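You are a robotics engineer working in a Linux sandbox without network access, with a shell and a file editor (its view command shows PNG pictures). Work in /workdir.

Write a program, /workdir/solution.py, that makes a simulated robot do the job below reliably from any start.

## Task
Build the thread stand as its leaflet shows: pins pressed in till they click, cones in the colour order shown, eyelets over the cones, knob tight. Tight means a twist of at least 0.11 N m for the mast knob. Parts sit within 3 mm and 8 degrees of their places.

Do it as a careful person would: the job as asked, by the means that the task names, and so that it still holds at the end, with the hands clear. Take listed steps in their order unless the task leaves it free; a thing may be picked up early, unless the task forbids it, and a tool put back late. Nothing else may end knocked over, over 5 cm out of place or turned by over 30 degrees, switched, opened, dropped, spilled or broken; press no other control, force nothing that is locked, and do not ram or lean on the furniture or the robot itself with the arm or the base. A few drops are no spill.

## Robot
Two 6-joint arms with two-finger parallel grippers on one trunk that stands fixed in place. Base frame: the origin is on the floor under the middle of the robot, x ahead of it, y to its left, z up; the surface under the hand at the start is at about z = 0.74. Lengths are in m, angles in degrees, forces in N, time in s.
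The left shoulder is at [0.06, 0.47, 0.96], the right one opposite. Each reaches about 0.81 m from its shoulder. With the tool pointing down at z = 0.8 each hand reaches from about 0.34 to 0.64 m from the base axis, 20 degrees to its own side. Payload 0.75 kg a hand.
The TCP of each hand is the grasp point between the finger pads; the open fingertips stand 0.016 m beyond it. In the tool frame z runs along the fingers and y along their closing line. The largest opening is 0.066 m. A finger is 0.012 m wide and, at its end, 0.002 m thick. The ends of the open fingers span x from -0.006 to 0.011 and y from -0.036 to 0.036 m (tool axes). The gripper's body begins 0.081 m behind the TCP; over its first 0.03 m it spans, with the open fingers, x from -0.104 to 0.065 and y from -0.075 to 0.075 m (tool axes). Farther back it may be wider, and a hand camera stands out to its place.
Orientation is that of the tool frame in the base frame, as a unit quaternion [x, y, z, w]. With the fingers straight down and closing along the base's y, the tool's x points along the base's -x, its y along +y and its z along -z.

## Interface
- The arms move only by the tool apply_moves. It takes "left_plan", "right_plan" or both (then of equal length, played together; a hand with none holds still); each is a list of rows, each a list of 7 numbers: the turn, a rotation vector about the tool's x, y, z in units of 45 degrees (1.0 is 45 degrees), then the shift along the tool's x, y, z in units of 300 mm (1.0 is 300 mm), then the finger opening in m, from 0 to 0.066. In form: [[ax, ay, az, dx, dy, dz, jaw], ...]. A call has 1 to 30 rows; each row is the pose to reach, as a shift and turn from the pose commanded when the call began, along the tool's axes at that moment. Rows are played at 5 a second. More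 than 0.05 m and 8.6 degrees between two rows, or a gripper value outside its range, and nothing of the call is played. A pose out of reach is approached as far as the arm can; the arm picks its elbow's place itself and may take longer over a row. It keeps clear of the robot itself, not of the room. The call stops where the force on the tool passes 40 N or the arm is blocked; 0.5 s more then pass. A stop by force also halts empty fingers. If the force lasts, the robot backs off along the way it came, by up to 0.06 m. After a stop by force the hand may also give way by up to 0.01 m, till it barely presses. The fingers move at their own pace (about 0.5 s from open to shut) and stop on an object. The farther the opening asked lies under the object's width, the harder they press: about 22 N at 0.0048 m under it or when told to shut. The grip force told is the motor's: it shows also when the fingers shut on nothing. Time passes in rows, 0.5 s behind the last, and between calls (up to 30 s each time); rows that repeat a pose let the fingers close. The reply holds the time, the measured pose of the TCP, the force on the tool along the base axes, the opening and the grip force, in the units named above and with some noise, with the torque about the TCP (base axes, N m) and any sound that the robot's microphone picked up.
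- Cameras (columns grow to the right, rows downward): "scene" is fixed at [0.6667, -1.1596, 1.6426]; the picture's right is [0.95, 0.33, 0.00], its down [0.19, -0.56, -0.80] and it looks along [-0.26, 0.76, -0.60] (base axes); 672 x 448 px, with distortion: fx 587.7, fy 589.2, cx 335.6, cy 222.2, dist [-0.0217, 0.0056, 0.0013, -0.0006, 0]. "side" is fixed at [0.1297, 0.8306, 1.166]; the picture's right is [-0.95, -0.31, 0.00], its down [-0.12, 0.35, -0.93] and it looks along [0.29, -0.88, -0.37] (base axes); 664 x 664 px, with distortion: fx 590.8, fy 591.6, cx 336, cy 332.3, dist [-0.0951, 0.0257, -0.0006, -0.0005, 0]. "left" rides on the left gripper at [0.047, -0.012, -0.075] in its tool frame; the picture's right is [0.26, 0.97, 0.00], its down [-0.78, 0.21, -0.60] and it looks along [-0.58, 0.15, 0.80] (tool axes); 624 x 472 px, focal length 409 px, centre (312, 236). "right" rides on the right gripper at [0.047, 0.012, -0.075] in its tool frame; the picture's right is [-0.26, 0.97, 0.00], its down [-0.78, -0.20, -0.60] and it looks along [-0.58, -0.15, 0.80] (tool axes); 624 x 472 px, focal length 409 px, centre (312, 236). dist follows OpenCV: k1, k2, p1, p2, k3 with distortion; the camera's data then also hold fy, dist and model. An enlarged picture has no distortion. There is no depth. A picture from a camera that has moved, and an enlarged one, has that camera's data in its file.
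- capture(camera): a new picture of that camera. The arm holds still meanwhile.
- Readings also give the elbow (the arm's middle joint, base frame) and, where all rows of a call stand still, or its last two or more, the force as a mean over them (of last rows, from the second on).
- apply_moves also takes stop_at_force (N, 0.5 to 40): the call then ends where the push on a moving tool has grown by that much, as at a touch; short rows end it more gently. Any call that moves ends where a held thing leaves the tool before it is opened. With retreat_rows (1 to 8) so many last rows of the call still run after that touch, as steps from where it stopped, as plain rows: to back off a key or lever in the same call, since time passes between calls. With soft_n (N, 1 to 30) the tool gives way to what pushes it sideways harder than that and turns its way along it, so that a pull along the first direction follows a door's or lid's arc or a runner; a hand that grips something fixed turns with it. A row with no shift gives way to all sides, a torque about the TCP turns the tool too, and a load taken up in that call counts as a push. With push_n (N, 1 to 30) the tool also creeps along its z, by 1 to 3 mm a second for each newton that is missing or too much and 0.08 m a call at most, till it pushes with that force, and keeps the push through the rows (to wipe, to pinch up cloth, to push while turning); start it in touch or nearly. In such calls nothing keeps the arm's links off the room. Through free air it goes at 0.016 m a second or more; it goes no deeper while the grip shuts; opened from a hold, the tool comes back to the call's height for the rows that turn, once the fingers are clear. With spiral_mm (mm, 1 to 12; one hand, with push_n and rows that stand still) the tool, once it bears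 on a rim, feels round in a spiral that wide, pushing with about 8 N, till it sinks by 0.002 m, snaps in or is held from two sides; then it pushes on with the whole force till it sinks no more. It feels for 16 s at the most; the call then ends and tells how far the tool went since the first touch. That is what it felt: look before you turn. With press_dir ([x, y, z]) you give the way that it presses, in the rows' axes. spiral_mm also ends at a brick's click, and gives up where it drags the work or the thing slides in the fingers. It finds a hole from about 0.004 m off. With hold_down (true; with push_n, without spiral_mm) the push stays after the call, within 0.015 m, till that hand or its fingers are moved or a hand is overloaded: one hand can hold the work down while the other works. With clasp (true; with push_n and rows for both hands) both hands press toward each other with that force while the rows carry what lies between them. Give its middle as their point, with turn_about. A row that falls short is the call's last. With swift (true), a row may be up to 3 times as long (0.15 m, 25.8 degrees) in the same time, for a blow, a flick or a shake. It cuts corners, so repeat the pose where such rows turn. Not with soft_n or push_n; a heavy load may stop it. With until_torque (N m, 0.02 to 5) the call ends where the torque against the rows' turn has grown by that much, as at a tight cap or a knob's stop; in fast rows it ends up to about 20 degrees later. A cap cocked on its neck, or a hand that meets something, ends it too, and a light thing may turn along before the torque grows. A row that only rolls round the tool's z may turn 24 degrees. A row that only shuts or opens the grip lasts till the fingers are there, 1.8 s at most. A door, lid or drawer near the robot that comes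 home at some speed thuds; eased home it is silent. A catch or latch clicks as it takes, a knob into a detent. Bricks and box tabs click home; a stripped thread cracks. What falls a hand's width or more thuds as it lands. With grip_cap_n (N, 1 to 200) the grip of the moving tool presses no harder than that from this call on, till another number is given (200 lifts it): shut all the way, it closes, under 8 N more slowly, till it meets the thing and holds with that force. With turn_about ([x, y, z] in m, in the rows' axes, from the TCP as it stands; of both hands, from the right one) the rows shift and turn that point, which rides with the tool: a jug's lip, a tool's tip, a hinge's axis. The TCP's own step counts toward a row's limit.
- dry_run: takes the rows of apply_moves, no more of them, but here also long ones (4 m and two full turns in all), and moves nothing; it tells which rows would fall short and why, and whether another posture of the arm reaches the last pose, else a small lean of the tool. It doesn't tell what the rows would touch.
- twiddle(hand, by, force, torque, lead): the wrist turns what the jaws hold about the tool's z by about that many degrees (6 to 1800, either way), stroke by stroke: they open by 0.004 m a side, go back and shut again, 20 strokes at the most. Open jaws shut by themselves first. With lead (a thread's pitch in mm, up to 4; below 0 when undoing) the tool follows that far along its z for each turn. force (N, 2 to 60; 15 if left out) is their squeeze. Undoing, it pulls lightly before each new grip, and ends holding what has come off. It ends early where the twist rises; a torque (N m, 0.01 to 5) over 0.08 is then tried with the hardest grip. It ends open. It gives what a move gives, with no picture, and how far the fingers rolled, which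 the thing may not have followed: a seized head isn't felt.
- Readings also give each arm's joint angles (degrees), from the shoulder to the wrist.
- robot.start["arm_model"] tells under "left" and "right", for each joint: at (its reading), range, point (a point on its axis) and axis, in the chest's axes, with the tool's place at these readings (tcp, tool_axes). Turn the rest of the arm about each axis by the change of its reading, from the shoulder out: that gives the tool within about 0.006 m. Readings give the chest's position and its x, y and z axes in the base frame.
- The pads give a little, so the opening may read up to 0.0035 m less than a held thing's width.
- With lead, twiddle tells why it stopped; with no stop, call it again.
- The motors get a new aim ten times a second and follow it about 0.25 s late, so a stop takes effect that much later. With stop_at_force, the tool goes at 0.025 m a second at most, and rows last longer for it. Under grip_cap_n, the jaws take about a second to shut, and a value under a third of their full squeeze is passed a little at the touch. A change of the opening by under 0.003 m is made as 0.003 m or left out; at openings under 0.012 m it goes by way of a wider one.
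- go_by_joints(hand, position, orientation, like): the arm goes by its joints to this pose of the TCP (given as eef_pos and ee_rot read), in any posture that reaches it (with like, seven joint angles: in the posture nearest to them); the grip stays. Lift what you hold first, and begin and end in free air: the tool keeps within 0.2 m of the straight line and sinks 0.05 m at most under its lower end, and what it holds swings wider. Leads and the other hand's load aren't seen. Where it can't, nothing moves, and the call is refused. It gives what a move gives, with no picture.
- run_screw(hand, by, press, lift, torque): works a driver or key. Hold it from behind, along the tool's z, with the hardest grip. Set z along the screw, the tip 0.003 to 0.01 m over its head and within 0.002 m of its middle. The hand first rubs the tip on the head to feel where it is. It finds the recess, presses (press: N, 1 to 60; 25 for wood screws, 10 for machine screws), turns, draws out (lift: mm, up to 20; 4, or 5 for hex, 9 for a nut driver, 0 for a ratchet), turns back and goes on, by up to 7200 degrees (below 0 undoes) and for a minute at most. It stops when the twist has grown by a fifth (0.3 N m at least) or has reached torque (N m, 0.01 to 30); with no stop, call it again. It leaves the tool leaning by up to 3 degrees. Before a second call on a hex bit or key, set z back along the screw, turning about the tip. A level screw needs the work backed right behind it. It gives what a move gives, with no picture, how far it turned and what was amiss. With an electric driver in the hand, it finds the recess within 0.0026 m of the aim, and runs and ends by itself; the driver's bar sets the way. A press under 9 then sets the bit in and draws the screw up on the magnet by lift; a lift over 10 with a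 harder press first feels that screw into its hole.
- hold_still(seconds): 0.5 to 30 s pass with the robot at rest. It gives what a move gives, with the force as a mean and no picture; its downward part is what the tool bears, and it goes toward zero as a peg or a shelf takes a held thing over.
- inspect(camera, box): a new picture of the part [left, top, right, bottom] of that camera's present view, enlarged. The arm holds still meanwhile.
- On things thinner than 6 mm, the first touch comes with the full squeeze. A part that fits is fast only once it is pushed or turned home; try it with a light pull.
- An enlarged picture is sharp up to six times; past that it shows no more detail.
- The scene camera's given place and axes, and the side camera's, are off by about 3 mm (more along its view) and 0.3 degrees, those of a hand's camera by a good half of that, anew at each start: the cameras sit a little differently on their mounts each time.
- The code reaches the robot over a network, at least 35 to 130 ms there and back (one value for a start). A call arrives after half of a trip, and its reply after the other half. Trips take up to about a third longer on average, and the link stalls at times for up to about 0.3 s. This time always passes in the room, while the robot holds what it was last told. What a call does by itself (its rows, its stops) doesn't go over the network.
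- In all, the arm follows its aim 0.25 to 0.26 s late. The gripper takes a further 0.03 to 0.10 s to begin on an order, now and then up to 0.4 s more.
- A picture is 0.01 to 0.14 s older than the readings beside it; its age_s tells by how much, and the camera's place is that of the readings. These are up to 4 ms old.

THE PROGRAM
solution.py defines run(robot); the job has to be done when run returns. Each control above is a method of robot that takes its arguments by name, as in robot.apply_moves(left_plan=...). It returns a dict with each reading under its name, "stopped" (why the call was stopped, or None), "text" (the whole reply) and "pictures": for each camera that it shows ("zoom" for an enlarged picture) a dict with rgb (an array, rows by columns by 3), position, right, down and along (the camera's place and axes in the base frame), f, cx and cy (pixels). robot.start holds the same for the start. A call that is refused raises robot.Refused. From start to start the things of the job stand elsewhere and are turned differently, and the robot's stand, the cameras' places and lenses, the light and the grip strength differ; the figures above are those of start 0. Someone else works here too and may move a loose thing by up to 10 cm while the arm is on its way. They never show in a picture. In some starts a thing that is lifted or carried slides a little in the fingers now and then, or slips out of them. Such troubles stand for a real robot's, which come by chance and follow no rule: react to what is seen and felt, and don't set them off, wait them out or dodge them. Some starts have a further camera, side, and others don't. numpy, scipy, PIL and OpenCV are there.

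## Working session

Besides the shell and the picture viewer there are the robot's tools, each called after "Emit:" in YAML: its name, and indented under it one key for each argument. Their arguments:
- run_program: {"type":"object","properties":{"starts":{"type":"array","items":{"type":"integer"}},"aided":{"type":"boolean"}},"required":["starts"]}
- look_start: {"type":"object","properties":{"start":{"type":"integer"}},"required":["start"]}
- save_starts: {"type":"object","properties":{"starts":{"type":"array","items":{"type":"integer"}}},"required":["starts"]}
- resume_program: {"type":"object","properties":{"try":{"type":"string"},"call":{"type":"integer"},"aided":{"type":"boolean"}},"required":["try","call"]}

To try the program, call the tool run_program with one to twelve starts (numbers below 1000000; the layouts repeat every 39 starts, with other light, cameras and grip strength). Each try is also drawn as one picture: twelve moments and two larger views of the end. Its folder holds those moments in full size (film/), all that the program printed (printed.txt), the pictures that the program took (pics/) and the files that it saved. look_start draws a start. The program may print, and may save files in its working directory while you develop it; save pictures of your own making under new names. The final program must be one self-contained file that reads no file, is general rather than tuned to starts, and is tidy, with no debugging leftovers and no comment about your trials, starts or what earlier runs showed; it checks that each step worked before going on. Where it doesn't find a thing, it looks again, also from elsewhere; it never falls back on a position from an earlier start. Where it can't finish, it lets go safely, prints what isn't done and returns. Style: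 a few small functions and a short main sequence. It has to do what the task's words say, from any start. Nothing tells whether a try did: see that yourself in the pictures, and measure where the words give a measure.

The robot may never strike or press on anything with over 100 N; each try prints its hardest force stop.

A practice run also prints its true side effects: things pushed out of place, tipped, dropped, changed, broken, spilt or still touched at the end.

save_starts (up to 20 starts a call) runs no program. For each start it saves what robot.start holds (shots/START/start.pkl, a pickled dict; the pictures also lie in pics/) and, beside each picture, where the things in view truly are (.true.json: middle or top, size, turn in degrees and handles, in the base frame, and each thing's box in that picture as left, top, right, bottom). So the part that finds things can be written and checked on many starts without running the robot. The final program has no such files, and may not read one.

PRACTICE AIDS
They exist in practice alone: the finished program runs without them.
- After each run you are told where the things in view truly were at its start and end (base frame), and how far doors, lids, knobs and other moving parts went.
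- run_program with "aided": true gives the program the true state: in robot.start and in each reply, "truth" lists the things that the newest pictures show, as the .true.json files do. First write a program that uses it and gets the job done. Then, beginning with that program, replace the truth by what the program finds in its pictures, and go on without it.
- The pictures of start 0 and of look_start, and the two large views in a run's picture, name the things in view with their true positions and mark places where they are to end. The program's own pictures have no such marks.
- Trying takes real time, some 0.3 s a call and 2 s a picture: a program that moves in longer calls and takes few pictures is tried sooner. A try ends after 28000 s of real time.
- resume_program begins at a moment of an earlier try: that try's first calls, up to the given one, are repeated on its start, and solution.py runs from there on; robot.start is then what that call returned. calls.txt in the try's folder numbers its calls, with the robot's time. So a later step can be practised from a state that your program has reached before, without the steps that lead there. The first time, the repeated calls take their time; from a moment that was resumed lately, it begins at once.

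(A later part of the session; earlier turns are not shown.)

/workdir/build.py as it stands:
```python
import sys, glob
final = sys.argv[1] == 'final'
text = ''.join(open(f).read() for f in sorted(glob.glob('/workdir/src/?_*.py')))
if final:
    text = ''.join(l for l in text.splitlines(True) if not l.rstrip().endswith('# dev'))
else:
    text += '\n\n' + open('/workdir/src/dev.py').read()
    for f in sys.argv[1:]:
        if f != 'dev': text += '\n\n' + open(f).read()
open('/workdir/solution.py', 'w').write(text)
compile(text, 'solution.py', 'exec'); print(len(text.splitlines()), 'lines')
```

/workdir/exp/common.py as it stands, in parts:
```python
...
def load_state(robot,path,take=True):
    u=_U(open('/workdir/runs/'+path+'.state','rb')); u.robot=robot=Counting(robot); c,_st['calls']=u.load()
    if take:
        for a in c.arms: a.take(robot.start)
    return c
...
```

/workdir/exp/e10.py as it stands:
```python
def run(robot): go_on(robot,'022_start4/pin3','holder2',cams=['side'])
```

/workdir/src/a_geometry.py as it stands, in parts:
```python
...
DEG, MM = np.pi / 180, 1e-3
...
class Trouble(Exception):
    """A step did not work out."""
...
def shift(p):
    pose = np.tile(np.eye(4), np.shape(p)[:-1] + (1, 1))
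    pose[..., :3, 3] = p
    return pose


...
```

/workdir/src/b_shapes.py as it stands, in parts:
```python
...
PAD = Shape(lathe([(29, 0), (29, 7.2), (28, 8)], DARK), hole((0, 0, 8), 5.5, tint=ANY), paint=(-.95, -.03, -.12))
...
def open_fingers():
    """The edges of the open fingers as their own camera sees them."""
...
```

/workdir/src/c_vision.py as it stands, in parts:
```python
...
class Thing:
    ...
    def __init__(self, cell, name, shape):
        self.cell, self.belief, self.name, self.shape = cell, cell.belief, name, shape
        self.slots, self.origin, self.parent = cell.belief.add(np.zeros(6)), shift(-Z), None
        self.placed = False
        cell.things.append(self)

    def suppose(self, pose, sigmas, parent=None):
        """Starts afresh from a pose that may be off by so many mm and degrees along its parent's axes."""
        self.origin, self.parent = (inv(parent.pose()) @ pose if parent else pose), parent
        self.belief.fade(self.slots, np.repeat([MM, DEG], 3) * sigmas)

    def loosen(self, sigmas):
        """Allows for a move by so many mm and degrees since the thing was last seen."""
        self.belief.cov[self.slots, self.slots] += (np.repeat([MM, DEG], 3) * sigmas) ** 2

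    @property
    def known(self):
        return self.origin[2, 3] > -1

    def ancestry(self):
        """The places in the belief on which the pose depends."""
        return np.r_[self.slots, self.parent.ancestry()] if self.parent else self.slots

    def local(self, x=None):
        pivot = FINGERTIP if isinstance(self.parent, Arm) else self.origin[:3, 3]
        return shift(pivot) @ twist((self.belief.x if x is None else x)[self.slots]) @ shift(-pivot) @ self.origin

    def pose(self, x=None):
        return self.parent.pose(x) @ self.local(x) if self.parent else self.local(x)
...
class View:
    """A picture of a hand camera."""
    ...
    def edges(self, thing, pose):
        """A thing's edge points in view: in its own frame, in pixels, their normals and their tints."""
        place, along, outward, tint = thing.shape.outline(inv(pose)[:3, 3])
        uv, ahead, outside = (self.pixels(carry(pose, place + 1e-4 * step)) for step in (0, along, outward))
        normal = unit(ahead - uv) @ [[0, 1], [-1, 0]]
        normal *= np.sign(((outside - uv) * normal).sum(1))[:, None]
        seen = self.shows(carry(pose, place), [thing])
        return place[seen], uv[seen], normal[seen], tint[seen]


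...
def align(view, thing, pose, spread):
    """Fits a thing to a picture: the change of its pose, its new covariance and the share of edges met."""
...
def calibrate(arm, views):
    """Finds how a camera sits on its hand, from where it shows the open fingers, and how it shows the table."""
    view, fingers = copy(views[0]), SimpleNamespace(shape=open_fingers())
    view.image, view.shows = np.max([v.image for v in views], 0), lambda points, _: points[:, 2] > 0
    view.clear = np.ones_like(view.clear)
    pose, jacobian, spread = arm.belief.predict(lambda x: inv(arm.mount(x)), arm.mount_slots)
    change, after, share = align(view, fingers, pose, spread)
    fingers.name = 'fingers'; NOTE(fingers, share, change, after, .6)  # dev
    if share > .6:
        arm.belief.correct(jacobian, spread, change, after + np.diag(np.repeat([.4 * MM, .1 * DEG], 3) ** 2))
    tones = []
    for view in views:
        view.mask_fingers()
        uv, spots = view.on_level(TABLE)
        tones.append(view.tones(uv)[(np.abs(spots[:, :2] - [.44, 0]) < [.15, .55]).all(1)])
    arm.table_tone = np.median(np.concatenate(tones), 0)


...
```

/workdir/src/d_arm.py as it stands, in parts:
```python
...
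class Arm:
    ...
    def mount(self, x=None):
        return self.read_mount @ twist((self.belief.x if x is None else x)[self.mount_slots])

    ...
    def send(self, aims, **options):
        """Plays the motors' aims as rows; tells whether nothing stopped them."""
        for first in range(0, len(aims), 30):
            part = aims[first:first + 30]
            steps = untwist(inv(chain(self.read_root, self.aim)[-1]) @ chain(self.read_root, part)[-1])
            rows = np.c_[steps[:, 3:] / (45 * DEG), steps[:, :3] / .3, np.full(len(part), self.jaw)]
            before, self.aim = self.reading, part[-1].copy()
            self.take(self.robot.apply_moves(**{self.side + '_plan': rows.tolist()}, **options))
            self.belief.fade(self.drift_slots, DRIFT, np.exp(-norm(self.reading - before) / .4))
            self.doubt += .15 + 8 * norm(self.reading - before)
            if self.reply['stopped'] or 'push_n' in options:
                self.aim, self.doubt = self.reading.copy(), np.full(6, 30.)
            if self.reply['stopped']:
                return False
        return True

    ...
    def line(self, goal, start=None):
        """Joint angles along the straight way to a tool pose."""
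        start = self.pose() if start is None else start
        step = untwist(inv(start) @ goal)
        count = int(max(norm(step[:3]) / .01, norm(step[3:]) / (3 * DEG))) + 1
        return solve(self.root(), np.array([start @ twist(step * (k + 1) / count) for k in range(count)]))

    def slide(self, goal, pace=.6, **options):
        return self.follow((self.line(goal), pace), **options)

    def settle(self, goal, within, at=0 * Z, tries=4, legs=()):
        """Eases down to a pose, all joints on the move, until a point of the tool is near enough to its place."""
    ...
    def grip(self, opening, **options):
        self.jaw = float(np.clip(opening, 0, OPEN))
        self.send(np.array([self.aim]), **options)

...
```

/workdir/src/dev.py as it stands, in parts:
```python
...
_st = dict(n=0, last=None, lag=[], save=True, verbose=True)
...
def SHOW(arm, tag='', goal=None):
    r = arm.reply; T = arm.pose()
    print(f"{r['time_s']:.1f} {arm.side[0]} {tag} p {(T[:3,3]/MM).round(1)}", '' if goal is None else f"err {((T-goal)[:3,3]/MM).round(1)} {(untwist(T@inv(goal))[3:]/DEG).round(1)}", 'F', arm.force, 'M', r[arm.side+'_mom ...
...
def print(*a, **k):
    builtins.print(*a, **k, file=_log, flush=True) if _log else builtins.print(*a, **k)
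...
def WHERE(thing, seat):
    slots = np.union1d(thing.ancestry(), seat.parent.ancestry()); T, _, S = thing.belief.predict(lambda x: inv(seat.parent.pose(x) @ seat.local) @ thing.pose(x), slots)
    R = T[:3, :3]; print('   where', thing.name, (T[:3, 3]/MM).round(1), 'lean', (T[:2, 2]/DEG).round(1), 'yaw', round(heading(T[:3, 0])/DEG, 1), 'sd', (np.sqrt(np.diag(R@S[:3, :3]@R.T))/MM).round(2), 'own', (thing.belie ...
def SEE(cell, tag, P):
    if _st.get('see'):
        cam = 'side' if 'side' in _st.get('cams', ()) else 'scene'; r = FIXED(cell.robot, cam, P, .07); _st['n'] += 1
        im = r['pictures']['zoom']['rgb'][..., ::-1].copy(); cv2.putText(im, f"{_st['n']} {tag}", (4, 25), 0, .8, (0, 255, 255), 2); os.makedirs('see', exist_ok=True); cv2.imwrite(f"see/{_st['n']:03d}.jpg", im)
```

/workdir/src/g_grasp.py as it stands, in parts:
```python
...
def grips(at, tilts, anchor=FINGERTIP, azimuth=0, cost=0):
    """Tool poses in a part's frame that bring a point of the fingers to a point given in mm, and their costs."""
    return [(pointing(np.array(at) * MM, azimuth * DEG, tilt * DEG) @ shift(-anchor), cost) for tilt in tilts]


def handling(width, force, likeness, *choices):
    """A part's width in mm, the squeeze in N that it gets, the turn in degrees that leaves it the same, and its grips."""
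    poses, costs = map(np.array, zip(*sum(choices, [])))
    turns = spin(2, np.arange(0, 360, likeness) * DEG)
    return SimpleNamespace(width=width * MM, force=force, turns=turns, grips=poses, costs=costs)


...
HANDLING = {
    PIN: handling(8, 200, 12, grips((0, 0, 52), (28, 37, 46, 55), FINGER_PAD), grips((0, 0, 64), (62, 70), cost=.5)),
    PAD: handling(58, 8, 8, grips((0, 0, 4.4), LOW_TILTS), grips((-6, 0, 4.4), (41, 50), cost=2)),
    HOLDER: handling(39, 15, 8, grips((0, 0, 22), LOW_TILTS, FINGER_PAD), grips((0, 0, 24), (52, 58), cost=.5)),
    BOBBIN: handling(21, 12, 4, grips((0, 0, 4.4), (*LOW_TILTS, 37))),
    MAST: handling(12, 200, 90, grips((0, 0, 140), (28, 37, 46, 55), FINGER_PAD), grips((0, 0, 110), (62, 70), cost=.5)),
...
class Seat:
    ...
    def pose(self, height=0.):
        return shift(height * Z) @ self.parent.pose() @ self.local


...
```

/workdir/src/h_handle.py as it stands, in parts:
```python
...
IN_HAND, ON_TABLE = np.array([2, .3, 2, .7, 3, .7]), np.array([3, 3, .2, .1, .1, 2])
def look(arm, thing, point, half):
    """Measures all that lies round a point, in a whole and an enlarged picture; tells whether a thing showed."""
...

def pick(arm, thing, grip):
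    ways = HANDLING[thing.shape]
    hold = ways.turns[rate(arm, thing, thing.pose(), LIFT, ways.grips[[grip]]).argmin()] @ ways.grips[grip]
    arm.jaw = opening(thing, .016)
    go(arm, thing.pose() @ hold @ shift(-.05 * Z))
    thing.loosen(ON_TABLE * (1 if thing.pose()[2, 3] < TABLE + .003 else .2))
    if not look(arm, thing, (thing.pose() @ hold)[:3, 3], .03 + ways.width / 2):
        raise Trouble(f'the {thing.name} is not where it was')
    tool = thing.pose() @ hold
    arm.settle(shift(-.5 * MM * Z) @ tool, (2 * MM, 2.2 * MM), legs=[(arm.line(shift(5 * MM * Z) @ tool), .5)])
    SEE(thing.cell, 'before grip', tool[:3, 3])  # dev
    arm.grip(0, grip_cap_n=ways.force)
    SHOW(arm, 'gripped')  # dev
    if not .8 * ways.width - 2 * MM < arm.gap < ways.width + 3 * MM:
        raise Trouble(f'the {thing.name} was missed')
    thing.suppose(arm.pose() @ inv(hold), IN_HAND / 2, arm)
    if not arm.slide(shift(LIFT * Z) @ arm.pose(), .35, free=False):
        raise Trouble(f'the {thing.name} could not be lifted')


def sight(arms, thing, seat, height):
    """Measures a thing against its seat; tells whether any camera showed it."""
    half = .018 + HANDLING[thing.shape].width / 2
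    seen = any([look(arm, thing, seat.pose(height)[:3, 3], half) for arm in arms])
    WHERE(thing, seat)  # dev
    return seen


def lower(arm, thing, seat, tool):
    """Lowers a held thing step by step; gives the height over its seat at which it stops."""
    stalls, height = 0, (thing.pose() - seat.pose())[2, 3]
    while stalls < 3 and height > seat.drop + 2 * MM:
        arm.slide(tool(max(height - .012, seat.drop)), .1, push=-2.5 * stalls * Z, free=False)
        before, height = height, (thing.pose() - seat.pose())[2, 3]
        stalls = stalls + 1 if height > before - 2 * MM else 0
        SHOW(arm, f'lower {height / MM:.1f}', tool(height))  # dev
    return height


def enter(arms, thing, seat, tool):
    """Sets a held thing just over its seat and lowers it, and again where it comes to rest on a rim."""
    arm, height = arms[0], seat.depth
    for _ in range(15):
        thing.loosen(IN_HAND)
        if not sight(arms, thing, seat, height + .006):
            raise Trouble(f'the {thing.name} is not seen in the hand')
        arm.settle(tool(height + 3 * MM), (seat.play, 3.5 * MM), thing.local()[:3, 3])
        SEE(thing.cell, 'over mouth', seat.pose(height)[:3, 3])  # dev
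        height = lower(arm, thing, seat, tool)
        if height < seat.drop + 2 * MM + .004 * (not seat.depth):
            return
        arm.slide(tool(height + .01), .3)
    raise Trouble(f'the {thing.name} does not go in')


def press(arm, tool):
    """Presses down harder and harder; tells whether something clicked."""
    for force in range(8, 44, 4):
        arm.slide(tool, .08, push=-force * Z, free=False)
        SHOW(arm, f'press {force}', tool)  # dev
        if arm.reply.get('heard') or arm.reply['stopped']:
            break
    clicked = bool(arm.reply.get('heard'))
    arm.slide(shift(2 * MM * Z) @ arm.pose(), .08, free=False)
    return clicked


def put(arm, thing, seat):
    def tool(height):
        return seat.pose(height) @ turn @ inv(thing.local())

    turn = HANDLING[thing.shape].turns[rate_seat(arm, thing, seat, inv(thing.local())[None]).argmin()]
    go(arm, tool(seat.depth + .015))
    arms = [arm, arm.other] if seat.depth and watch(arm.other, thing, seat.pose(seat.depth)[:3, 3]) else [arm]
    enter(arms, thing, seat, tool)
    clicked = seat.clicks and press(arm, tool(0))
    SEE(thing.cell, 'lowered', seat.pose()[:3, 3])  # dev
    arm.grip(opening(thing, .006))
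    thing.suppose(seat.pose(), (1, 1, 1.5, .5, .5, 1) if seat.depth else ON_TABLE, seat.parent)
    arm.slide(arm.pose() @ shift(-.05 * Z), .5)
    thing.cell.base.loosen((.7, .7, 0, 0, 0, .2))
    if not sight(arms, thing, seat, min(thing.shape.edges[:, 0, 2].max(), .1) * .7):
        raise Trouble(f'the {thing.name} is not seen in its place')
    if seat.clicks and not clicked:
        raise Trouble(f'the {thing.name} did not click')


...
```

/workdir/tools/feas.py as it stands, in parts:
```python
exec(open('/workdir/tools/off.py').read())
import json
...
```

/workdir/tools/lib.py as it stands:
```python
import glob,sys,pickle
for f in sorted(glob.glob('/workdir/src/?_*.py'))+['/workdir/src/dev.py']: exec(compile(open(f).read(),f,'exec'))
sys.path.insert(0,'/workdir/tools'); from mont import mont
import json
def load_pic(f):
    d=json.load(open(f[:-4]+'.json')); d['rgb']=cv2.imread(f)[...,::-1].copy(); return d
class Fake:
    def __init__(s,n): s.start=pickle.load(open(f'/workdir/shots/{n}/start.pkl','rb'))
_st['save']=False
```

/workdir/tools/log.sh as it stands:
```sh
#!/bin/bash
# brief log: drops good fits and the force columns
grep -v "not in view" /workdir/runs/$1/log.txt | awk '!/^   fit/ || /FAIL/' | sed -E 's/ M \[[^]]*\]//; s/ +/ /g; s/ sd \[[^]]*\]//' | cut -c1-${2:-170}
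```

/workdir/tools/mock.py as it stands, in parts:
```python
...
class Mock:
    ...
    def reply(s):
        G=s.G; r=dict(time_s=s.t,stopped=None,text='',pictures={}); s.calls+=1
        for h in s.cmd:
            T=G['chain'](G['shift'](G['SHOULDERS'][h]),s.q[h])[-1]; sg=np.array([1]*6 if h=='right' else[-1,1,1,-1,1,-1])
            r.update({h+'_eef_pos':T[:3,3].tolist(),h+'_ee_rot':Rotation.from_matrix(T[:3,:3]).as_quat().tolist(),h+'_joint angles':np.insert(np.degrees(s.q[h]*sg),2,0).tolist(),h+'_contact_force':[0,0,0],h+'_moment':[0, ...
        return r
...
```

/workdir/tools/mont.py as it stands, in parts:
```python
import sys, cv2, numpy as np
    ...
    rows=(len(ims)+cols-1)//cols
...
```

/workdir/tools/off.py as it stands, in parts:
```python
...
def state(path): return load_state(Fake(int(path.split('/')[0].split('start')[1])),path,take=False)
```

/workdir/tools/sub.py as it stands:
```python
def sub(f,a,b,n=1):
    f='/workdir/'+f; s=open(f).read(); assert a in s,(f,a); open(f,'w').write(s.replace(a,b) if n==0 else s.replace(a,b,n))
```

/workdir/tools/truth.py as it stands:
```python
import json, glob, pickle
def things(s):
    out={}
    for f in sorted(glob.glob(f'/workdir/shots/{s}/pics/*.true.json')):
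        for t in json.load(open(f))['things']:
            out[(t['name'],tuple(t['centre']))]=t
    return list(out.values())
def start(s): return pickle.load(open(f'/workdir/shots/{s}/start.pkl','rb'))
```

Emit:
resume_program:
  try: "runs/022_start4"
  call: 234
  aided: true

```text
start 4: the program ran to its end; ended at 362 s after 9 calls; force stops 0; side effects: ts pad2 is still touched; picture: runs/023_start4/film.png
truly, at the start (base frame, m): felt pad middle [0.394, -0.128, 0.744], turned -2.0 degrees; cone holder middle [0.357, -0.364, 0.759], turned 176.0 degrees; overlock cone middle [0.57, 0.494, 0.795], turned 160.0 degrees; felt pad middle [0.486, -0.156, 0.744], turned -103.0 degrees; cone holder middle [0.499, -0.321, 0.759], turned -17.0 degrees; overlock cone middle [0.479, 0.507, 0.795], turned 115.0 degrees; felt pad middle [0.341, 0.017, 0.744], turned 157.0 degrees; cone holder middle [0.448, -0.397, 0.759], turned -106.0 degrees; overlock cone middle [0.584, 0.396, 0.795], turned -32.0 degrees; felt pad middle [0.343, -0.264, 0.744], turned -21.0 degrees; cone holder middle [0.318, -0.132, 0.759], turned 64.0 degrees; overlock cone middle [0.488, 0.326, 0.795], turned 96.0 degrees; mast middle [0.584, -0.34, 0.856], turned -90.0 degrees; guide bar middle [0.357, 0.411, 0.746], turned -81.0 degrees; wound bobbin middle [0.371, 0.159, 0.745], turned 111.0 degrees; spool pin middle [0.585, -0.14, 0.795], turned -90.0 degrees
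truly, at the end (base frame, m): felt pad middle [0.394, -0.128, 0.744], turned -2.0 degrees; cone holder middle [0.357, -0.364, 0.759], turned 176.0 degrees; overlock cone middle [0.57, 0.494, 0.795], turned 160.0 degrees; felt pad middle [0.486, -0.156, 0.744], turned -103.0 degrees; cone holder middle [0.499, -0.321, 0.759], turned -17.0 degrees; overlock cone middle [0.479, 0.507, 0.795], turned 115.0 degrees; felt pad middle [0.342, 0.014, 0.76], turned 158.0 degrees; cone holder middle [0.448, -0.397, 0.759], turned -106.0 degrees; overlock cone middle [0.584, 0.396, 0.795], turned -32.0 degrees; felt pad middle [0.343, -0.264, 0.744], turned -21.0 degrees; cone holder middle [0.318, -0.132, 0.759], turned 64.0 degrees; overlock cone middle [0.488, 0.326, 0.795], turned 96.0 degrees; mast middle [0.584, -0.34, 0.856], turned -90.0 degrees; guide bar middle [0.357, 0.411, 0.746], turned -81.0 degrees; wound bobbin middle [0.371, 0.159, 0.745], turned 111.0 degrees; spool pin middle [0.492, 0.128, 0.795], turned -6.0 degrees
```

```bash
cd /workdir && tools/log.sh 023_start4 | tail -14; python tools/mont.py view/a.png 3 0.6 $(ls runs/023_start4/see/* | tail -1) $(ls runs/023_start4/film/* | tail -2)
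```

```text
PLAN felt pad at [339. 17. 740.] left cost 0.3 tilt 12 off 0 goal [ 0. 0. 18.]
355.8 l settle p [338.9 10.8 763.7] err [-1.7 -3.8 4.4] [-0.5 -0.2 -0.2] F [-3.4 3.7 6. ] gap 0.0655 0.1 
357.6 l settle p [340.7 17.5 757.2] err [ 0.1 2.9 -2.1] [0.3 0.2 0.1] F [-1.4 2.1 8. ] gap 0.0657 0.1 
359.5 l settle p [342. 15.2 757.7] err [ 1.3 0.6 -1.6] [-0.1 -0.1 -0. ] F [ 1.3 -1.3 0.7] gap 0.0657 0.0 
362.4 l gripped p [341.1 15.8 757.2] F [-0.98 0.24 5.55] gap 0.0435 6.3 
TROUBLE pad1 the felt pad was missed
STATE trouble call 243
```

View /workdir/view/a.png

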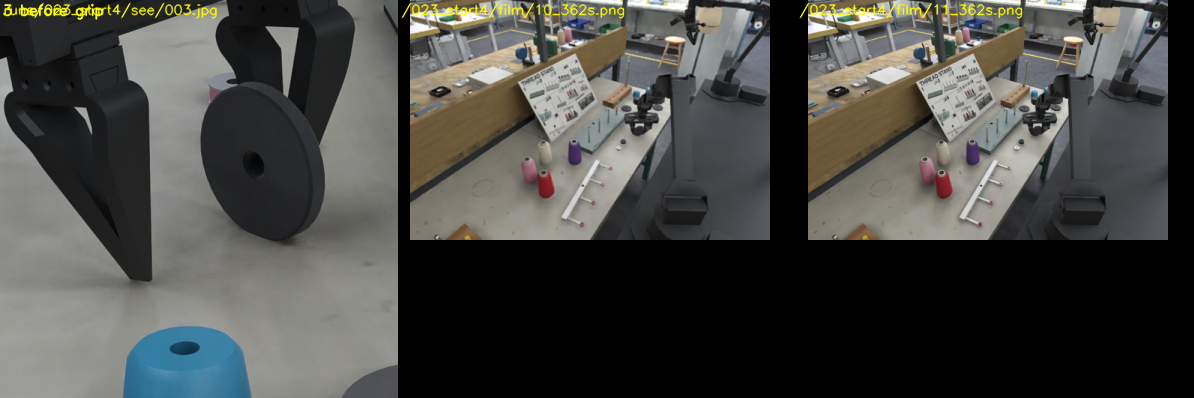

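```bash
cd /workdir && python - <<'E'
exec(open('/workdir/tools/sub.py').read())
f='src/h_handle.py'
s=open('/workdir/'+f).read(); a=s.index('def lower('); b=s.index('def enter(')
s=s[:a]+s[b:]
s=s.replace('def pick(','''def lower(arm, tool, slack):
    """Lowers the tool step by step till it's near a pose; gives how far above that it stops."""
    stalls, height = 0, (arm.pose() - tool)[2, 3]
    while stalls < 3 and height > slack:
        arm.slide(shift(max(height - .012, 0) * Z) @ tool, .1, push=-2.5 * stalls * Z, free=False)
        before, height = height, (arm.pose() - tool)[2, 3]
        stalls = stalls + 1 if height > before - 2 * MM else 0
        SHOW(arm, f'lower {height / MM:.1f}', tool)  # dev
    return height


def pick(''')
s=s.replace('''        height = lower(arm, thing, seat, tool)
''','''        height = seat.drop + lower(arm, tool(seat.drop), 2 * MM)
''')
a=s.index('    arm.settle(shift(-.5'); b=s.index("    SEE(thing.cell, 'before grip'")
s=s[:a]+'''    arm.settle(shift(.012 * Z) @ tool, (1.5 * MM, 5 * MM), legs=[(arm.line(shift(.017 * Z) @ tool), .5)])
    if lower(arm, shift(-.5 * MM * Z) @ tool, 1.5 * MM) > 4.5 * MM:
        raise Trouble(f'the fingers do not get round the {thing.name}')
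'''+s[b:]
open('/workdir/'+f,'w').write(s)
E
python build.py exp/common.py exp/e10.py
```

```text
1308 lines
```

Emit:
resume_program:
  try: "runs/022_start4"
  call: 234
  aided: true

```text
start 4: the program ran to its end; ended at 398 s after 42 calls; force stops 0; side effects: none; picture: runs/024_start4/film.png
truly, at the start (base frame, m): felt pad middle [0.394, -0.128, 0.744], turned -2.0 degrees; cone holder middle [0.357, -0.364, 0.759], turned 176.0 degrees; overlock cone middle [0.57, 0.494, 0.795], turned 160.0 degrees; felt pad middle [0.486, -0.156, 0.744], turned -103.0 degrees; cone holder middle [0.499, -0.321, 0.759], turned -17.0 degrees; overlock cone middle [0.479, 0.507, 0.795], turned 115.0 degrees; felt pad middle [0.341, 0.017, 0.744], turned 157.0 degrees; cone holder middle [0.448, -0.397, 0.759], turned -106.0 degrees; overlock cone middle [0.584, 0.396, 0.795], turned -32.0 degrees; felt pad middle [0.343, -0.264, 0.744], turned -21.0 degrees; cone holder middle [0.318, -0.132, 0.759], turned 64.0 degrees; overlock cone middle [0.488, 0.326, 0.795], turned 96.0 degrees; mast middle [0.584, -0.34, 0.856], turned -90.0 degrees; guide bar middle [0.357, 0.411, 0.746], turned -81.0 degrees; wound bobbin middle [0.371, 0.159, 0.745], turned 111.0 degrees; spool pin middle [0.585, -0.14, 0.795], turned -90.0 degrees
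truly, at the end (base frame, m): felt pad middle [0.394, -0.128, 0.744], turned -2.0 degrees; cone holder middle [0.357, -0.364, 0.759], turned 176.0 degrees; overlock cone middle [0.57, 0.494, 0.795], turned 160.0 degrees; felt pad middle [0.486, -0.156, 0.744], turned -103.0 degrees; cone holder middle [0.499, -0.321, 0.759], turned -17.0 degrees; overlock cone middle [0.479, 0.507, 0.795], turned 115.0 degrees; felt pad middle [0.491, 0.141, 0.79], turned -137.0 degrees; cone holder middle [0.448, -0.397, 0.759], turned -106.0 degrees; overlock cone middle [0.584, 0.396, 0.795], turned -32.0 degrees; felt pad middle [0.343, -0.264, 0.744], turned -21.0 degrees; cone holder middle [0.318, -0.132, 0.759], turned 64.0 degrees; overlock cone middle [0.488, 0.326, 0.795], turned 96.0 degrees; mast middle [0.584, -0.34, 0.856], turned -90.0 degrees; guide bar middle [0.357, 0.411, 0.746], turned -81.0 degrees; wound bobbin middle [0.371, 0.159, 0.745], turned 111.0 degrees; spool pin middle [0.493, 0.127, 0.795], turned -5.0 degrees
```

```bash
cd /workdir && tools/log.sh 024_start4 | tail -40; python tools/mont.py view/a.png 3 0.6 $(ls runs/024_start4/see/* | tail -3) $(grep "fit.*felt" runs/024_start4/log.txt | grep -v "not in" | awk '{printf "runs/024_start4/fits/%03d.jpg\n",$2}' | sed -n 3,8p)
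```

```text
PLAN felt pad at [339. 17. 740.] left cost 0.3 tilt 12 off 0 goal [ 0. 0. 18.]
355.7 l settle p [341.1 12.2 772.9] err [ 0.4 -2.5 1.1] [-0.4 -0. 0.3] F [-0.6 -0.3 1.4] gap 0.0657 0.1 
357.5 l settle p [339.4 16.5 772.9] err [-1.2 1.8 1.1] [ 0.2 0.2 -0.4] F [0.2 0.1 2.6] gap 0.0657 0.1 
359.3 l settle p [341.6 15.5 771.5] err [ 1. 0.8 -0.3] [ 0.2 -0.1 0.2] F [ 0.8 -0.1 0.6] gap 0.0657 0.0 
360.7 l lower -0.8 p [339. 15.3 758.5] err [-1.7 0.6 -0.8] [ 0.2 0.2 -0.2] F [-1.2 1. 2.1] gap 0.0657 0.1 
362.6 l gripped p [339. 15.8 757.4] F [-0.98 1.7 2.5 ] gap 0.0526 6.3 
 watch right merit 2.28 az -104 el 15 dist 0.22
 fit 5 l felt pad share 0.39 n 62 w 4.3 d [ 0.5 6.8 -4.9] [ 3.4 0. -0. ] FAIL
 fit 11 r felt pad share 0.12 n 72 w 0.4 d [0. 0. 0.2] [-0. 0.1 0. ] FAIL
 fit 13 r pin share 0.38 n 14 w 2.0 d [-0.1 -0. -0.3] [ 0. 0. -0.] FAIL
 fit 15 r felt pad share 0.09 n 72 w 0.2 d [ 0. -0.1 0.1] [-0.1 -0.1 0. ] FAIL
 where felt pad [ 4.4 -4. 95.9] lean [-3.8 2.3] yaw -127.8 own [-5.3 0.5 6.4 -1.2 -4.2 0.2]
374.9 l settle p [487.1 130. 876.4] err [ 0.5 -1.4 0.7] [-0.2 -0.3 -0.5] F [ 0.2 -0.8 2. ] gap 0.0465 4.9 
376.7 l settle p [487.2 131.8 875.4] err [ 0.6 0.4 -0.3] [0.1 0.3 0.1] F [ 1.4 -1.1 2.2] gap 0.0465 4.8 
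378.4 l lower 73.1 p [487.4 132.1 863.8] err [ 0.8 0.8 73.1] [ 0.3 -0.1 -0. ] F [ 2.3 -1. 3.2] gap 0.0465 4.6 
379.8 l lower 68.7 p [488.6 130.7 859.3] err [ 2. -0.6 68.7] [-0.2 -0.7 -0.2] F [-2. 0.4 8.3] gap 0.0468 6.0 
381.2 l lower 65.6 p [489.6 129.5 856.3] err [ 3. -1.8 65.6] [-0.5 -1. 0. ] F [ 0.8 -1.1 9.4] gap 0.0454 6.9 
382.6 l lower 62.9 p [489.4 129.8 853.6] err [ 2.8 -1.5 62.9] [-0.6 -1.2 0.1] F [ 1.8 -1.7 9.4] gap 0.0454 6.0 
384.1 l lower 59.8 p [488.4 130. 850.5] err [ 1.8 -1.3 59.8] [-0.7 -0.9 0.2] F [-1.7 2. 10.3] gap 0.0454 6.3 
385.5 l lower 49.1 p [486.9 131.1 839.8] err [ 0.3 -0.3 49.1] [-0.2 -0.4 -0.2] F [ 0.5 -1.4 2.6] gap 0.0449 5.2 
386.9 l lower 38.3 p [485.2 132.7 829. ] err [-1.4 1.3 38.3] [ 0.2 0. -0.2] F [ 1.2 -0.2 2. ] gap 0.0451 5.5 
388.3 l lower 26.7 p [485.2 132.4 817.3] err [-1.3 1.1 26.7] [ 0.2 0.4 -0. ] F [-2.9 3. 1.5] gap 0.0451 5.5 
389.7 l lower 14.7 p [485.2 132.8 805.3] err [-1.4 1.5 14.7] [0.2 0.1 0.1] F [ 0.9 -1. 2.6] gap 0.0451 5.2 
391.1 l lower 6.3 p [486.3 132.5 796.9] err [-0.3 1.1 6.3] [0.3 0.1 0.1] F [-7.9 6.1 6.4] gap 0.0451 6.0 
392.2 l lower 3.4 p [486.4 132.2 794. ] err [-0.2 0.8 3.4] [ 0.1 -0.1 -0.1] F [ 2.7 -1.5 2.3] gap 0.0454 5.6 
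393.0 l lower 2.3 p [486.4 131.9 792.9] err [-0.2 0.5 2.3] [ 0. -0.1 -0.1] F [-5.8 4.9 3.6] gap 0.0451 5.8 
393.8 l lower 0.4 p [486.5 131.8 791. ] err [-0.1 0.4 0.4] [ 0.1 -0.1 0.5] F [-5.7 3.8 3.1] gap 0.0451 5.7 
 fit 21 l felt pad share 0.08 n 67 w 1.9 d [ 0.3 1.8 -0.9] [-0.1 0. 0. ] FAIL
 fit 23 l pin share 0.44 n 55 w 0.7 d [ 0. -0.1 -0. ] [-0. 0. -0.1] FAIL
 fit 24 l felt pad share 0.04 n 67 w 0.7 d [ 0.2 -0.6 0.5] [ 0. -0. 0.] FAIL
 fit 30 r pin share 0.38 n 52 w 3.0 d [ 0.2 -0.2 -0.3] [0. 0. 0.1] FAIL
 where felt pad [0. 0. 0.] lean [0. 0.] yaw -0.0 own [0. 0. 0. 0. 0. 0.]
TROUBLE pad1 the felt pad is not seen in its place
STATE trouble call 276
```

View /workdir/view/a.png

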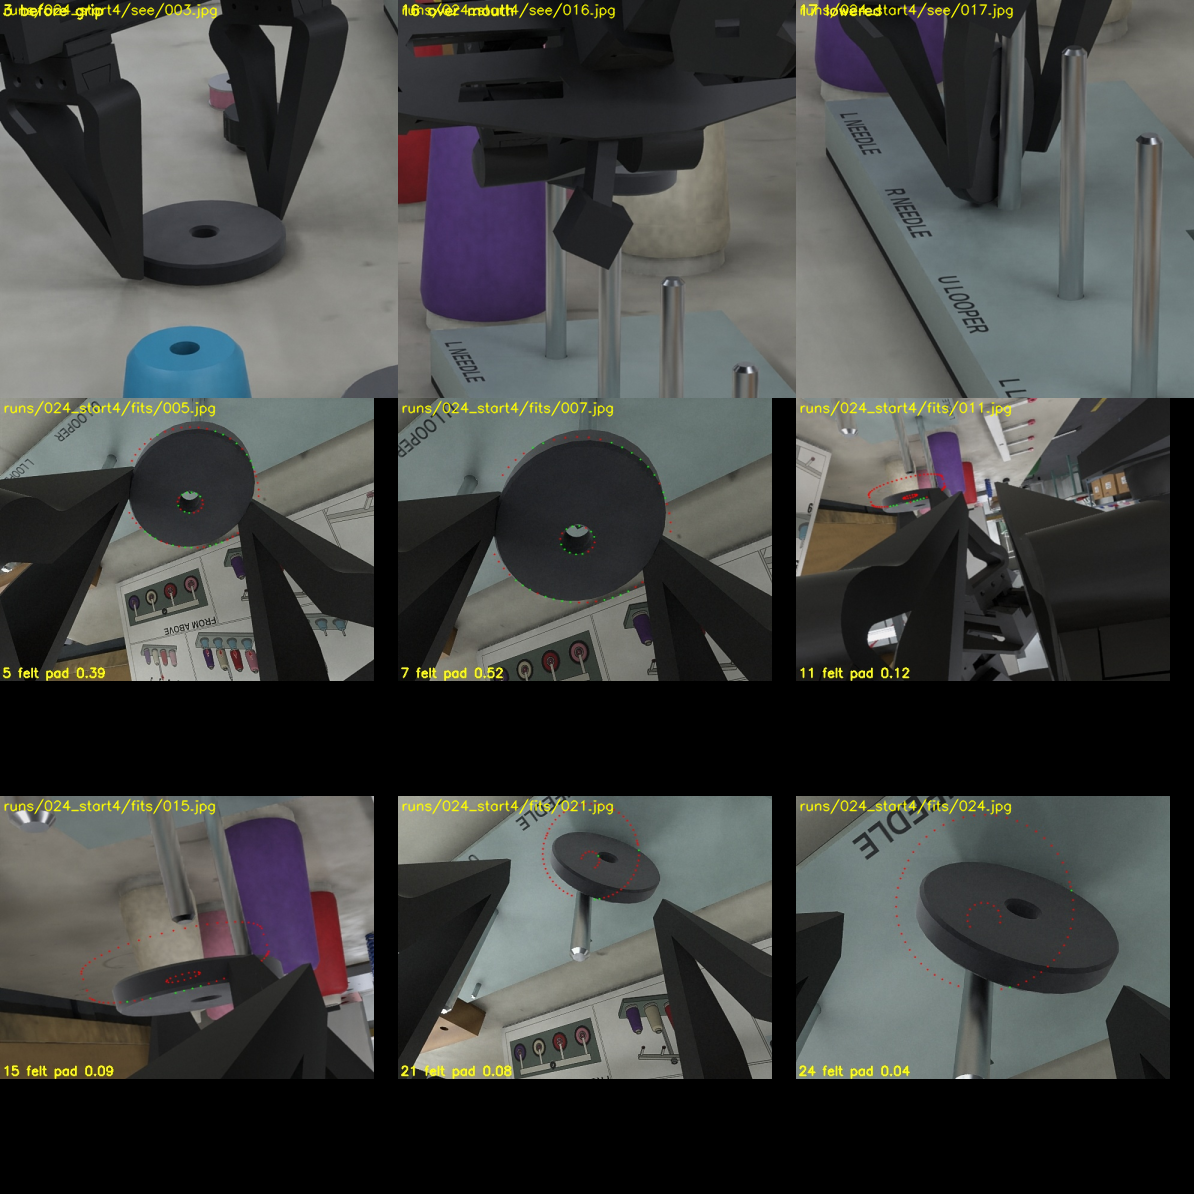

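```bash
cd /workdir && ls runs/024_start4/pics | tr '\n' ' ' | cut -c1-900; cat > /tmp/t.py <<'E'
exec(open('/workdir/tools/off.py').read())
c=state('024_start4/trouble'); L,R=c.arms; _st['verbose']=False
fs=sorted(glob.glob('/workdir/runs/024_start4/pics/*left.png')); f=fs[-2]; print(f)
L.gap=.0465; v=View(L,load_pic(f)); v.other_hand=(np.zeros((1,3)),np.zeros(1))
pad=[p for p in c.pads if p.parent][0]
for t in c.things:
    if t is not pad: t.suppose(shift(-Z),0)
pose=inv(L.mount())@inv(HANDLING[PAD].grips[0])
for sx in (.96,1,1.04,1.08):
  row=[]
  for sy in (.76,.8,.84,.88,.92,.96):
    s=copy(PAD); s.edges=PAD.edges.copy(); s.edges[:,0]*=[sx,sy,1]; pad.shape=s
    ch,af,sh=align(v,pad,pose,np.diag((np.array([2,1,2,.7,3,.7])*np.repeat([MM,DEG],3))**2)); row.append(f'{sh:.2f} {(ch/np.repeat([MM,DEG],3)).round().astype(int)}')
  print(sx,row)
E
python /tmp/t.py
```

```text
272_left.json 272_left.png 273_zoom.json 273_zoom.png 278_side.json 278_side.png 279_zoom.json 279_zoom.png 285_left.json 285_left.png 286_zoom.json 286_zoom.png 287_right.json 287_right.png 288_zoom.json 288_zoom.png 291_side.json 291_side.png 292_zoom.json 292_zoom.png 307_side.json 307_side.png 308_zoom.json 308_zoom.png 311_left.json 311_left.png 312_zoom.json 312_zoom.png 313_right.json 313_right.png 314_zoom.json 314_zoom.png 
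/workdir/runs/024_start4/pics/285_left.png
0.96 ['0.72 [-3 -1  9 -1  4 -1]', '0.82 [-1 -1  6 -2  0 -1]', '0.73 [ 1  0  3 -3 -3 -1]', '0.49 [ 3  0  1  0 -3  0]', '0.51 [ 5  2  1 -1 -3  0]', '0.53 [ 5  2 -1  0 -4  0]']
1 ['0.72 [-2 -1  9  0  6  0]', '0.74 [ 0 -1  5 -1  2  0]', '0.82 [ 2  0  3 -2  0 -1]', '0.68 [ 3  1  0 -2 -3 -1]', '0.53 [ 4  2  0  0 -6  0]', '0.53 [ 7  2 -3  1 -3  0]']
1.04 ['0.67 [-2 -1  8  0  8  0]', '0.72 [ 0 -1  5 -1  6  0]', '0.78 [ 2  0  2 -1  2 -1]', '0.83 [ 4  1 -1 -2 -1 -1]', '0.68 [ 6  1 -3 -3 -4 -1]', '0.50 [ 8  2 -4  1 -3  0]']
1.08 ['0.70 [-1 -1  8  1 11  0]', '0.72 [ 1 -1  5  0  8  0]', '0.71 [ 3  0  2 -1  5  0]', '0.85 [ 5  1 -1 -1  2  0]', '0.79 [ 7  1 -4 -2 -1 -1]', '0.00 [ 8  2 -6 -2 -3  0]']
```

```bash
cd /workdir && python - <<'E'
exec(open('/workdir/tools/sub.py').read())
f='src/g_grasp.py'
sub(f,'def handling(width, force, likeness, *choices):','def handling(width, force, likeness, *choices, shut=0):')
sub(f,'force=force, turns','force=force, shut=shut * MM, turns')
sub(f,'(41, 50), cost=2))','(41, 50), cost=2), shut=51)')
sub('src/c_vision.py','        self.placed = False\n','        self.placed, self.squash = False, 1\n')
sub('src/c_vision.py','''        uv, ahead, outside = (self''','''        place = place * [1, thing.squash, 1]
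        uv, ahead, outside = (self''')
sub('src/c_vision.py','SimpleNamespace(shape=open_fingers())','SimpleNamespace(shape=open_fingers(), squash=1)')
sub('src/c_vision.py','''if parent else pose), parent
''','''if parent else pose), parent
        self.squash = 1
''')
f='src/h_handle.py'
sub(f,'arm.grip(0, grip_cap_n','arm.grip(ways.shut, grip_cap_n')
sub(f,'if not .8 * ways.width - 2 * MM < arm.gap < ways.width + 3 * MM:',"if not .8 * ways.width - 2 * MM < arm.gap < ways.width + 3 * MM or arm.reply[arm.side + '_finger_force'] < 1:")
sub(f,'''    thing.suppose(arm.pose() @ inv(hold), IN_HAND / 2, arm)
''','''    thing.suppose(arm.pose() @ inv(ways.grips[grip]), IN_HAND / 2, arm)
    thing.squash = (ways.shut + 2.5 * MM) / ways.width if ways.shut else 1
''')
s=open('/workdir/'+f).read(); a=s.index('def sight('); b=s.index('def press(')
s=s[:a]+'''def sight(arms, thing, seat, height):
    """Measures a thing against its seat; gives its height over it."""
    half = .018 + HANDLING[thing.shape].width / 2
    if not any([look(arm, thing, seat.pose(height)[:3, 3], half) for arm in arms]):
        raise Trouble(f'the {thing.name} is not where it should be')
    WHERE(thing, seat)  # dev
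    return (thing.pose() - seat.pose())[2, 3]


def enter(arms, thing, seat, tool):
    """Sets a held thing just over its seat and lowers it, and again where it comes to rest on a rim."""
    arm, height = arms[0], seat.depth
    for _ in range(15):
        thing.loosen(IN_HAND)
        sight(arms, thing, seat, height + .006)
        arm.settle(tool(height + 3 * MM), (seat.play, 3.5 * MM), thing.local()[:3, 3])
        SEE(thing.cell, 'over mouth', seat.pose(height)[:3, 3])  # dev
        lower(arm, tool(max(height - 7 * MM, seat.drop)), 2 * MM)
        thing.loosen(IN_HAND)
        if sight(arms, thing, seat, height) < max(height - 3.5 * MM, seat.drop + 3 * MM):
            height = seat.drop + lower(arm, tool(seat.drop), 2 * MM)
            if height < seat.drop + 4 * MM:
                return
        arm.slide(tool(height + .01), .3)
    raise Trouble(f'the {thing.name} does not go in')


'''+s[b:]
s=s.replace('''    if not sight(arms, thing, seat, min(thing.shape.edges[:, 0, 2].max(), .1) * .7):
        raise Trouble(f'the {thing.name} is not seen in its place')
''','''    sight(arms, thing, seat, min(thing.shape.edges[:, 0, 2].max(), .1) * .7)
''')
open('/workdir/'+f,'w').write(s)
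sub('exp/common.py',"    if take:\n","    for t in c.things: t.__dict__.setdefault('squash',1)\n    if take:\n")
E
python build.py exp/common.py exp/e10.py
```

```text
1314 lines
```

Emit:
resume_program:
  try: "runs/022_start4"
  call: 234
  aided: true

```text
start 4: the program ran to its end; ended at 363 s after 11 calls; force stops 0; side effects: ts pad2 is still touched; picture: runs/025_start4/film.png
truly, at the start (base frame, m): felt pad middle [0.394, -0.128, 0.744], turned -2.0 degrees; cone holder middle [0.357, -0.364, 0.759], turned 176.0 degrees; overlock cone middle [0.57, 0.494, 0.795], turned 160.0 degrees; felt pad middle [0.486, -0.156, 0.744], turned -103.0 degrees; cone holder middle [0.499, -0.321, 0.759], turned -17.0 degrees; overlock cone middle [0.479, 0.507, 0.795], turned 115.0 degrees; felt pad middle [0.341, 0.017, 0.744], turned 157.0 degrees; cone holder middle [0.448, -0.397, 0.759], turned -106.0 degrees; overlock cone middle [0.584, 0.396, 0.795], turned -32.0 degrees; felt pad middle [0.343, -0.264, 0.744], turned -21.0 degrees; cone holder middle [0.318, -0.132, 0.759], turned 64.0 degrees; overlock cone middle [0.488, 0.326, 0.795], turned 96.0 degrees; mast middle [0.584, -0.34, 0.856], turned -90.0 degrees; guide bar middle [0.357, 0.411, 0.746], turned -81.0 degrees; wound bobbin middle [0.371, 0.159, 0.745], turned 111.0 degrees; spool pin middle [0.585, -0.14, 0.795], turned -90.0 degrees
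truly, at the end (base frame, m): felt pad middle [0.394, -0.128, 0.744], turned -2.0 degrees; cone holder middle [0.357, -0.364, 0.759], turned 176.0 degrees; overlock cone middle [0.57, 0.494, 0.795], turned 160.0 degrees; felt pad middle [0.486, -0.156, 0.744], turned -103.0 degrees; cone holder middle [0.499, -0.321, 0.759], turned -17.0 degrees; overlock cone middle [0.479, 0.507, 0.795], turned 115.0 degrees; felt pad middle [0.341, 0.015, 0.786], turned 158.0 degrees; cone holder middle [0.448, -0.397, 0.759], turned -106.0 degrees; overlock cone middle [0.584, 0.396, 0.795], turned -32.0 degrees; felt pad middle [0.343, -0.264, 0.744], turned -21.0 degrees; cone holder middle [0.318, -0.132, 0.759], turned 64.0 degrees; overlock cone middle [0.488, 0.326, 0.795], turned 96.0 degrees; mast middle [0.584, -0.34, 0.856], turned -90.0 degrees; guide bar middle [0.357, 0.411, 0.746], turned -81.0 degrees; wound bobbin middle [0.371, 0.159, 0.745], turned 111.0 degrees; spool pin middle [0.492, 0.128, 0.795], turned -6.0 degrees
```

```bash
cd /workdir && tools/log.sh 025_start4 | tail -8
```

```text
PLAN felt pad at [339. 17. 740.] left cost 0.3 tilt 12 off 0 goal [ 0. 0. 18.]
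355.4 l settle p [340. 12.7 771.9] err [-0.6 -2. 0.1] [-0.1 -0.1 -0.2] F [-0.8 0.1 1.3] gap 0.0657 0.1 
357.3 l settle p [339.8 15.8 772.9] err [-0.8 1.1 1.1] [-0.2 0.2 -0. ] F [ 0.5 -0.3 2.6] gap 0.0657 0.1 
358.7 l lower 1.8 p [341.4 14.5 761. ] err [ 0.8 -0.2 1.8] [-0. 0.1 0. ] F [-2.5 6.2 0.9] gap 0.0657 0.0 
359.5 l lower -0.1 p [340.9 14.4 759.2] err [ 0.3 -0.3 -0.1] [-0.2 0. 0.2] F [ 0.4 -0.2 1.8] gap 0.0657 0.1 
361.6 l gripped p [339.4 14.6 757.3] F [0.26 0.44 3.46] gap 0.0515 3.1 
TROUBLE pad1 the felt pad could not be lifted
STATE trouble call 245
```

```bash
cd /workdir && cat > /tmp/t.py <<'E'
exec(open('/workdir/tools/off.py').read())
c=state('025_start4/trouble'); L,R=c.arms; print(L.reply['stopped']); print(L.reply['text'][:900])
E
python /tmp/t.py; python - <<'E'
exec(open('/workdir/tools/sub.py').read())
sub('src/d_arm.py','''            if self.reply['stopped']:
                return False''','''            if self.reply['stopped']:
                SHOW(self, 'STOPPED')  # dev
                return False''')
E
```

```text
stopped in row 4 (left hand): the held thing left the tool; the commanded pose is now the measured one
time_s: 363.4
left_eef_pos: [0.3386, 0.0086, 0.8022]
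left_ee_rot: [0.458, 0.882, -0.05, 0.101]
left_contact_force: [-0.2, 0.5, -0.2]
left_moment: [-0.06, 0.01, -0.01]
left_finger_gap: 0.051
left_finger_force: 2.4
left_joint angles: [59.3, 39.8, 0.0, 81.4, -1.7, 45.9, 5.5]
left_elbow: [0.1809, 0.2649, 1.152]
right_eef_pos: [0.2779, -0.4699, 1.0743]
right_ee_rot: [0.032, 0.99, 0.005, -0.141]
right_contact_force: [0.0, 0.5, 0.0]
right_moment: [-0.04, -0.07, 0.01]
right_finger_gap: 0.0136
right_finger_force: 0.1
right_joint angles: [-0.8, -16.2, 0.0, 106.0, 0.9, 106.4, 3.0]
right_elbow: [0.0341, -0.4698, 1.2651]
left joints allow a turn about the tool's z of: [180.0, -170.0]
chest position: [0.0002, -0.0, 0.9598]
chest axes: [[1.0, 0.0, 0.0], [0.0, 1.0, 0.0], [0.0, 0.0, 1.0]]
stopped in row 4 (left hand): the held thing left the tool; the commanded pose is now the measured one
```

```bash
cd /workdir && python - <<'E'
exec(open('/workdir/tools/sub.py').read())
f='src/g_grasp.py'
sub(f,'def handling(width, force, likeness, *choices, shut=0):','def handling(width, force, likeness, *choices):')
sub(f,'force=force, shut=shut * MM, turns','force=force, turns')
sub(f,'(41, 50), cost=2), shut=51)','(41, 50), cost=2))')
sub(f,'handling(58, 8, 8','handling(58, 4, 8')
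sub('src/c_vision.py','        self.placed, self.squash = False, 1\n','        self.placed = False\n')
sub('src/c_vision.py','''        self.squash = 1
''','')
sub('src/c_vision.py','''    def ancestry(self):''','''    @property
    def squash(self):
        """The share of its width that a felt pad keeps between the fingers."""
        return min((self.parent.gap + 2.5 * MM) / .058, 1) if self.shape is PAD and isinstance(self.parent, Arm) else 1

    def ancestry(self):''')
f='src/h_handle.py'
sub(f,'arm.grip(ways.shut, grip_cap_n','arm.grip(0, grip_cap_n')
sub(f," or arm.reply[arm.side + '_finger_force'] < 1:",":")
sub(f,'''    thing.squash = (ways.shut + 2.5 * MM) / ways.width if ways.shut else 1
''','')
sub('exp/common.py',"    for t in c.things: t.__dict__.setdefault('squash',1)\n","")
E
python build.py exp/common.py exp/e10.py
```

```text
1317 lines
```

Emit:
resume_program:
  try: "runs/022_start4"
  call: 234
  aided: true

```text
start 4: the program ran to its end; ended at 732 s after 291 calls; force stops 0; side effects: none; picture: runs/026_start4/film.png
truly, at the start (base frame, m): felt pad middle [0.394, -0.128, 0.744], turned -2.0 degrees; cone holder middle [0.357, -0.364, 0.759], turned 176.0 degrees; overlock cone middle [0.57, 0.494, 0.795], turned 160.0 degrees; felt pad middle [0.486, -0.156, 0.744], turned -103.0 degrees; cone holder middle [0.499, -0.321, 0.759], turned -17.0 degrees; overlock cone middle [0.479, 0.507, 0.795], turned 115.0 degrees; felt pad middle [0.341, 0.017, 0.744], turned 157.0 degrees; cone holder middle [0.448, -0.397, 0.759], turned -106.0 degrees; overlock cone middle [0.584, 0.396, 0.795], turned -32.0 degrees; felt pad middle [0.343, -0.264, 0.744], turned -21.0 degrees; cone holder middle [0.318, -0.132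, 0.759], turned 64.0 degrees; overlock cone middle [0.488, 0.326, 0.795], turned 96.0 degrees; mast middle [0.584, -0.34, 0.856], turned -90.0 degrees; guide bar middle [0.357, 0.411, 0.746], turned -81.0 degrees; wound bobbin middle [0.371, 0.159, 0.745], turned 111.0 degrees; spool pin middle [0.585, -0.14, 0.795], turned -90.0 degrees
truly, at the end (base frame, m): felt pad middle [0.492, 0.042, 0.766], turned -121.0 degrees; cone holder middle [0.357, -0.364, 0.759], turned 176.0 degrees; overlock cone middle [0.57, 0.494, 0.795], turned 160.0 degrees; felt pad middle [0.492, 0.214, 0.766], turned -55.0 degrees; cone holder middle [0.499, -0.321, 0.759], turned -17.0 degrees; overlock cone middle [0.479, 0.507, 0.795], turned 115.0 degrees; felt pad middle [0.492, 0.128, 0.766], turned 169.0 degrees; cone holder middle [0.491, 0.042, 0.789], turned 49.0 degrees; overlock cone middle [0.584, 0.396, 0.795], turned -32.0 degrees; felt pad middle [0.492, -0.044, 0.766], turned 77.0 degrees; cone holder middle [0.492, 0.128, 0.789], turned 131.0 degrees; overlock cone middle [0.488, 0.326, 0.795], turned 96.0 degrees; mast middle [0.584, -0.34, 0.856], turned -90.0 degrees; guide bar middle [0.357, 0.411, 0.746], turned -81.0 degrees; wound bobbin middle [0.371, 0.159, 0.745], turned 111.0 degrees; spool pin middle [0.491, 0.042, 0.795], turned -29.0 degrees
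```

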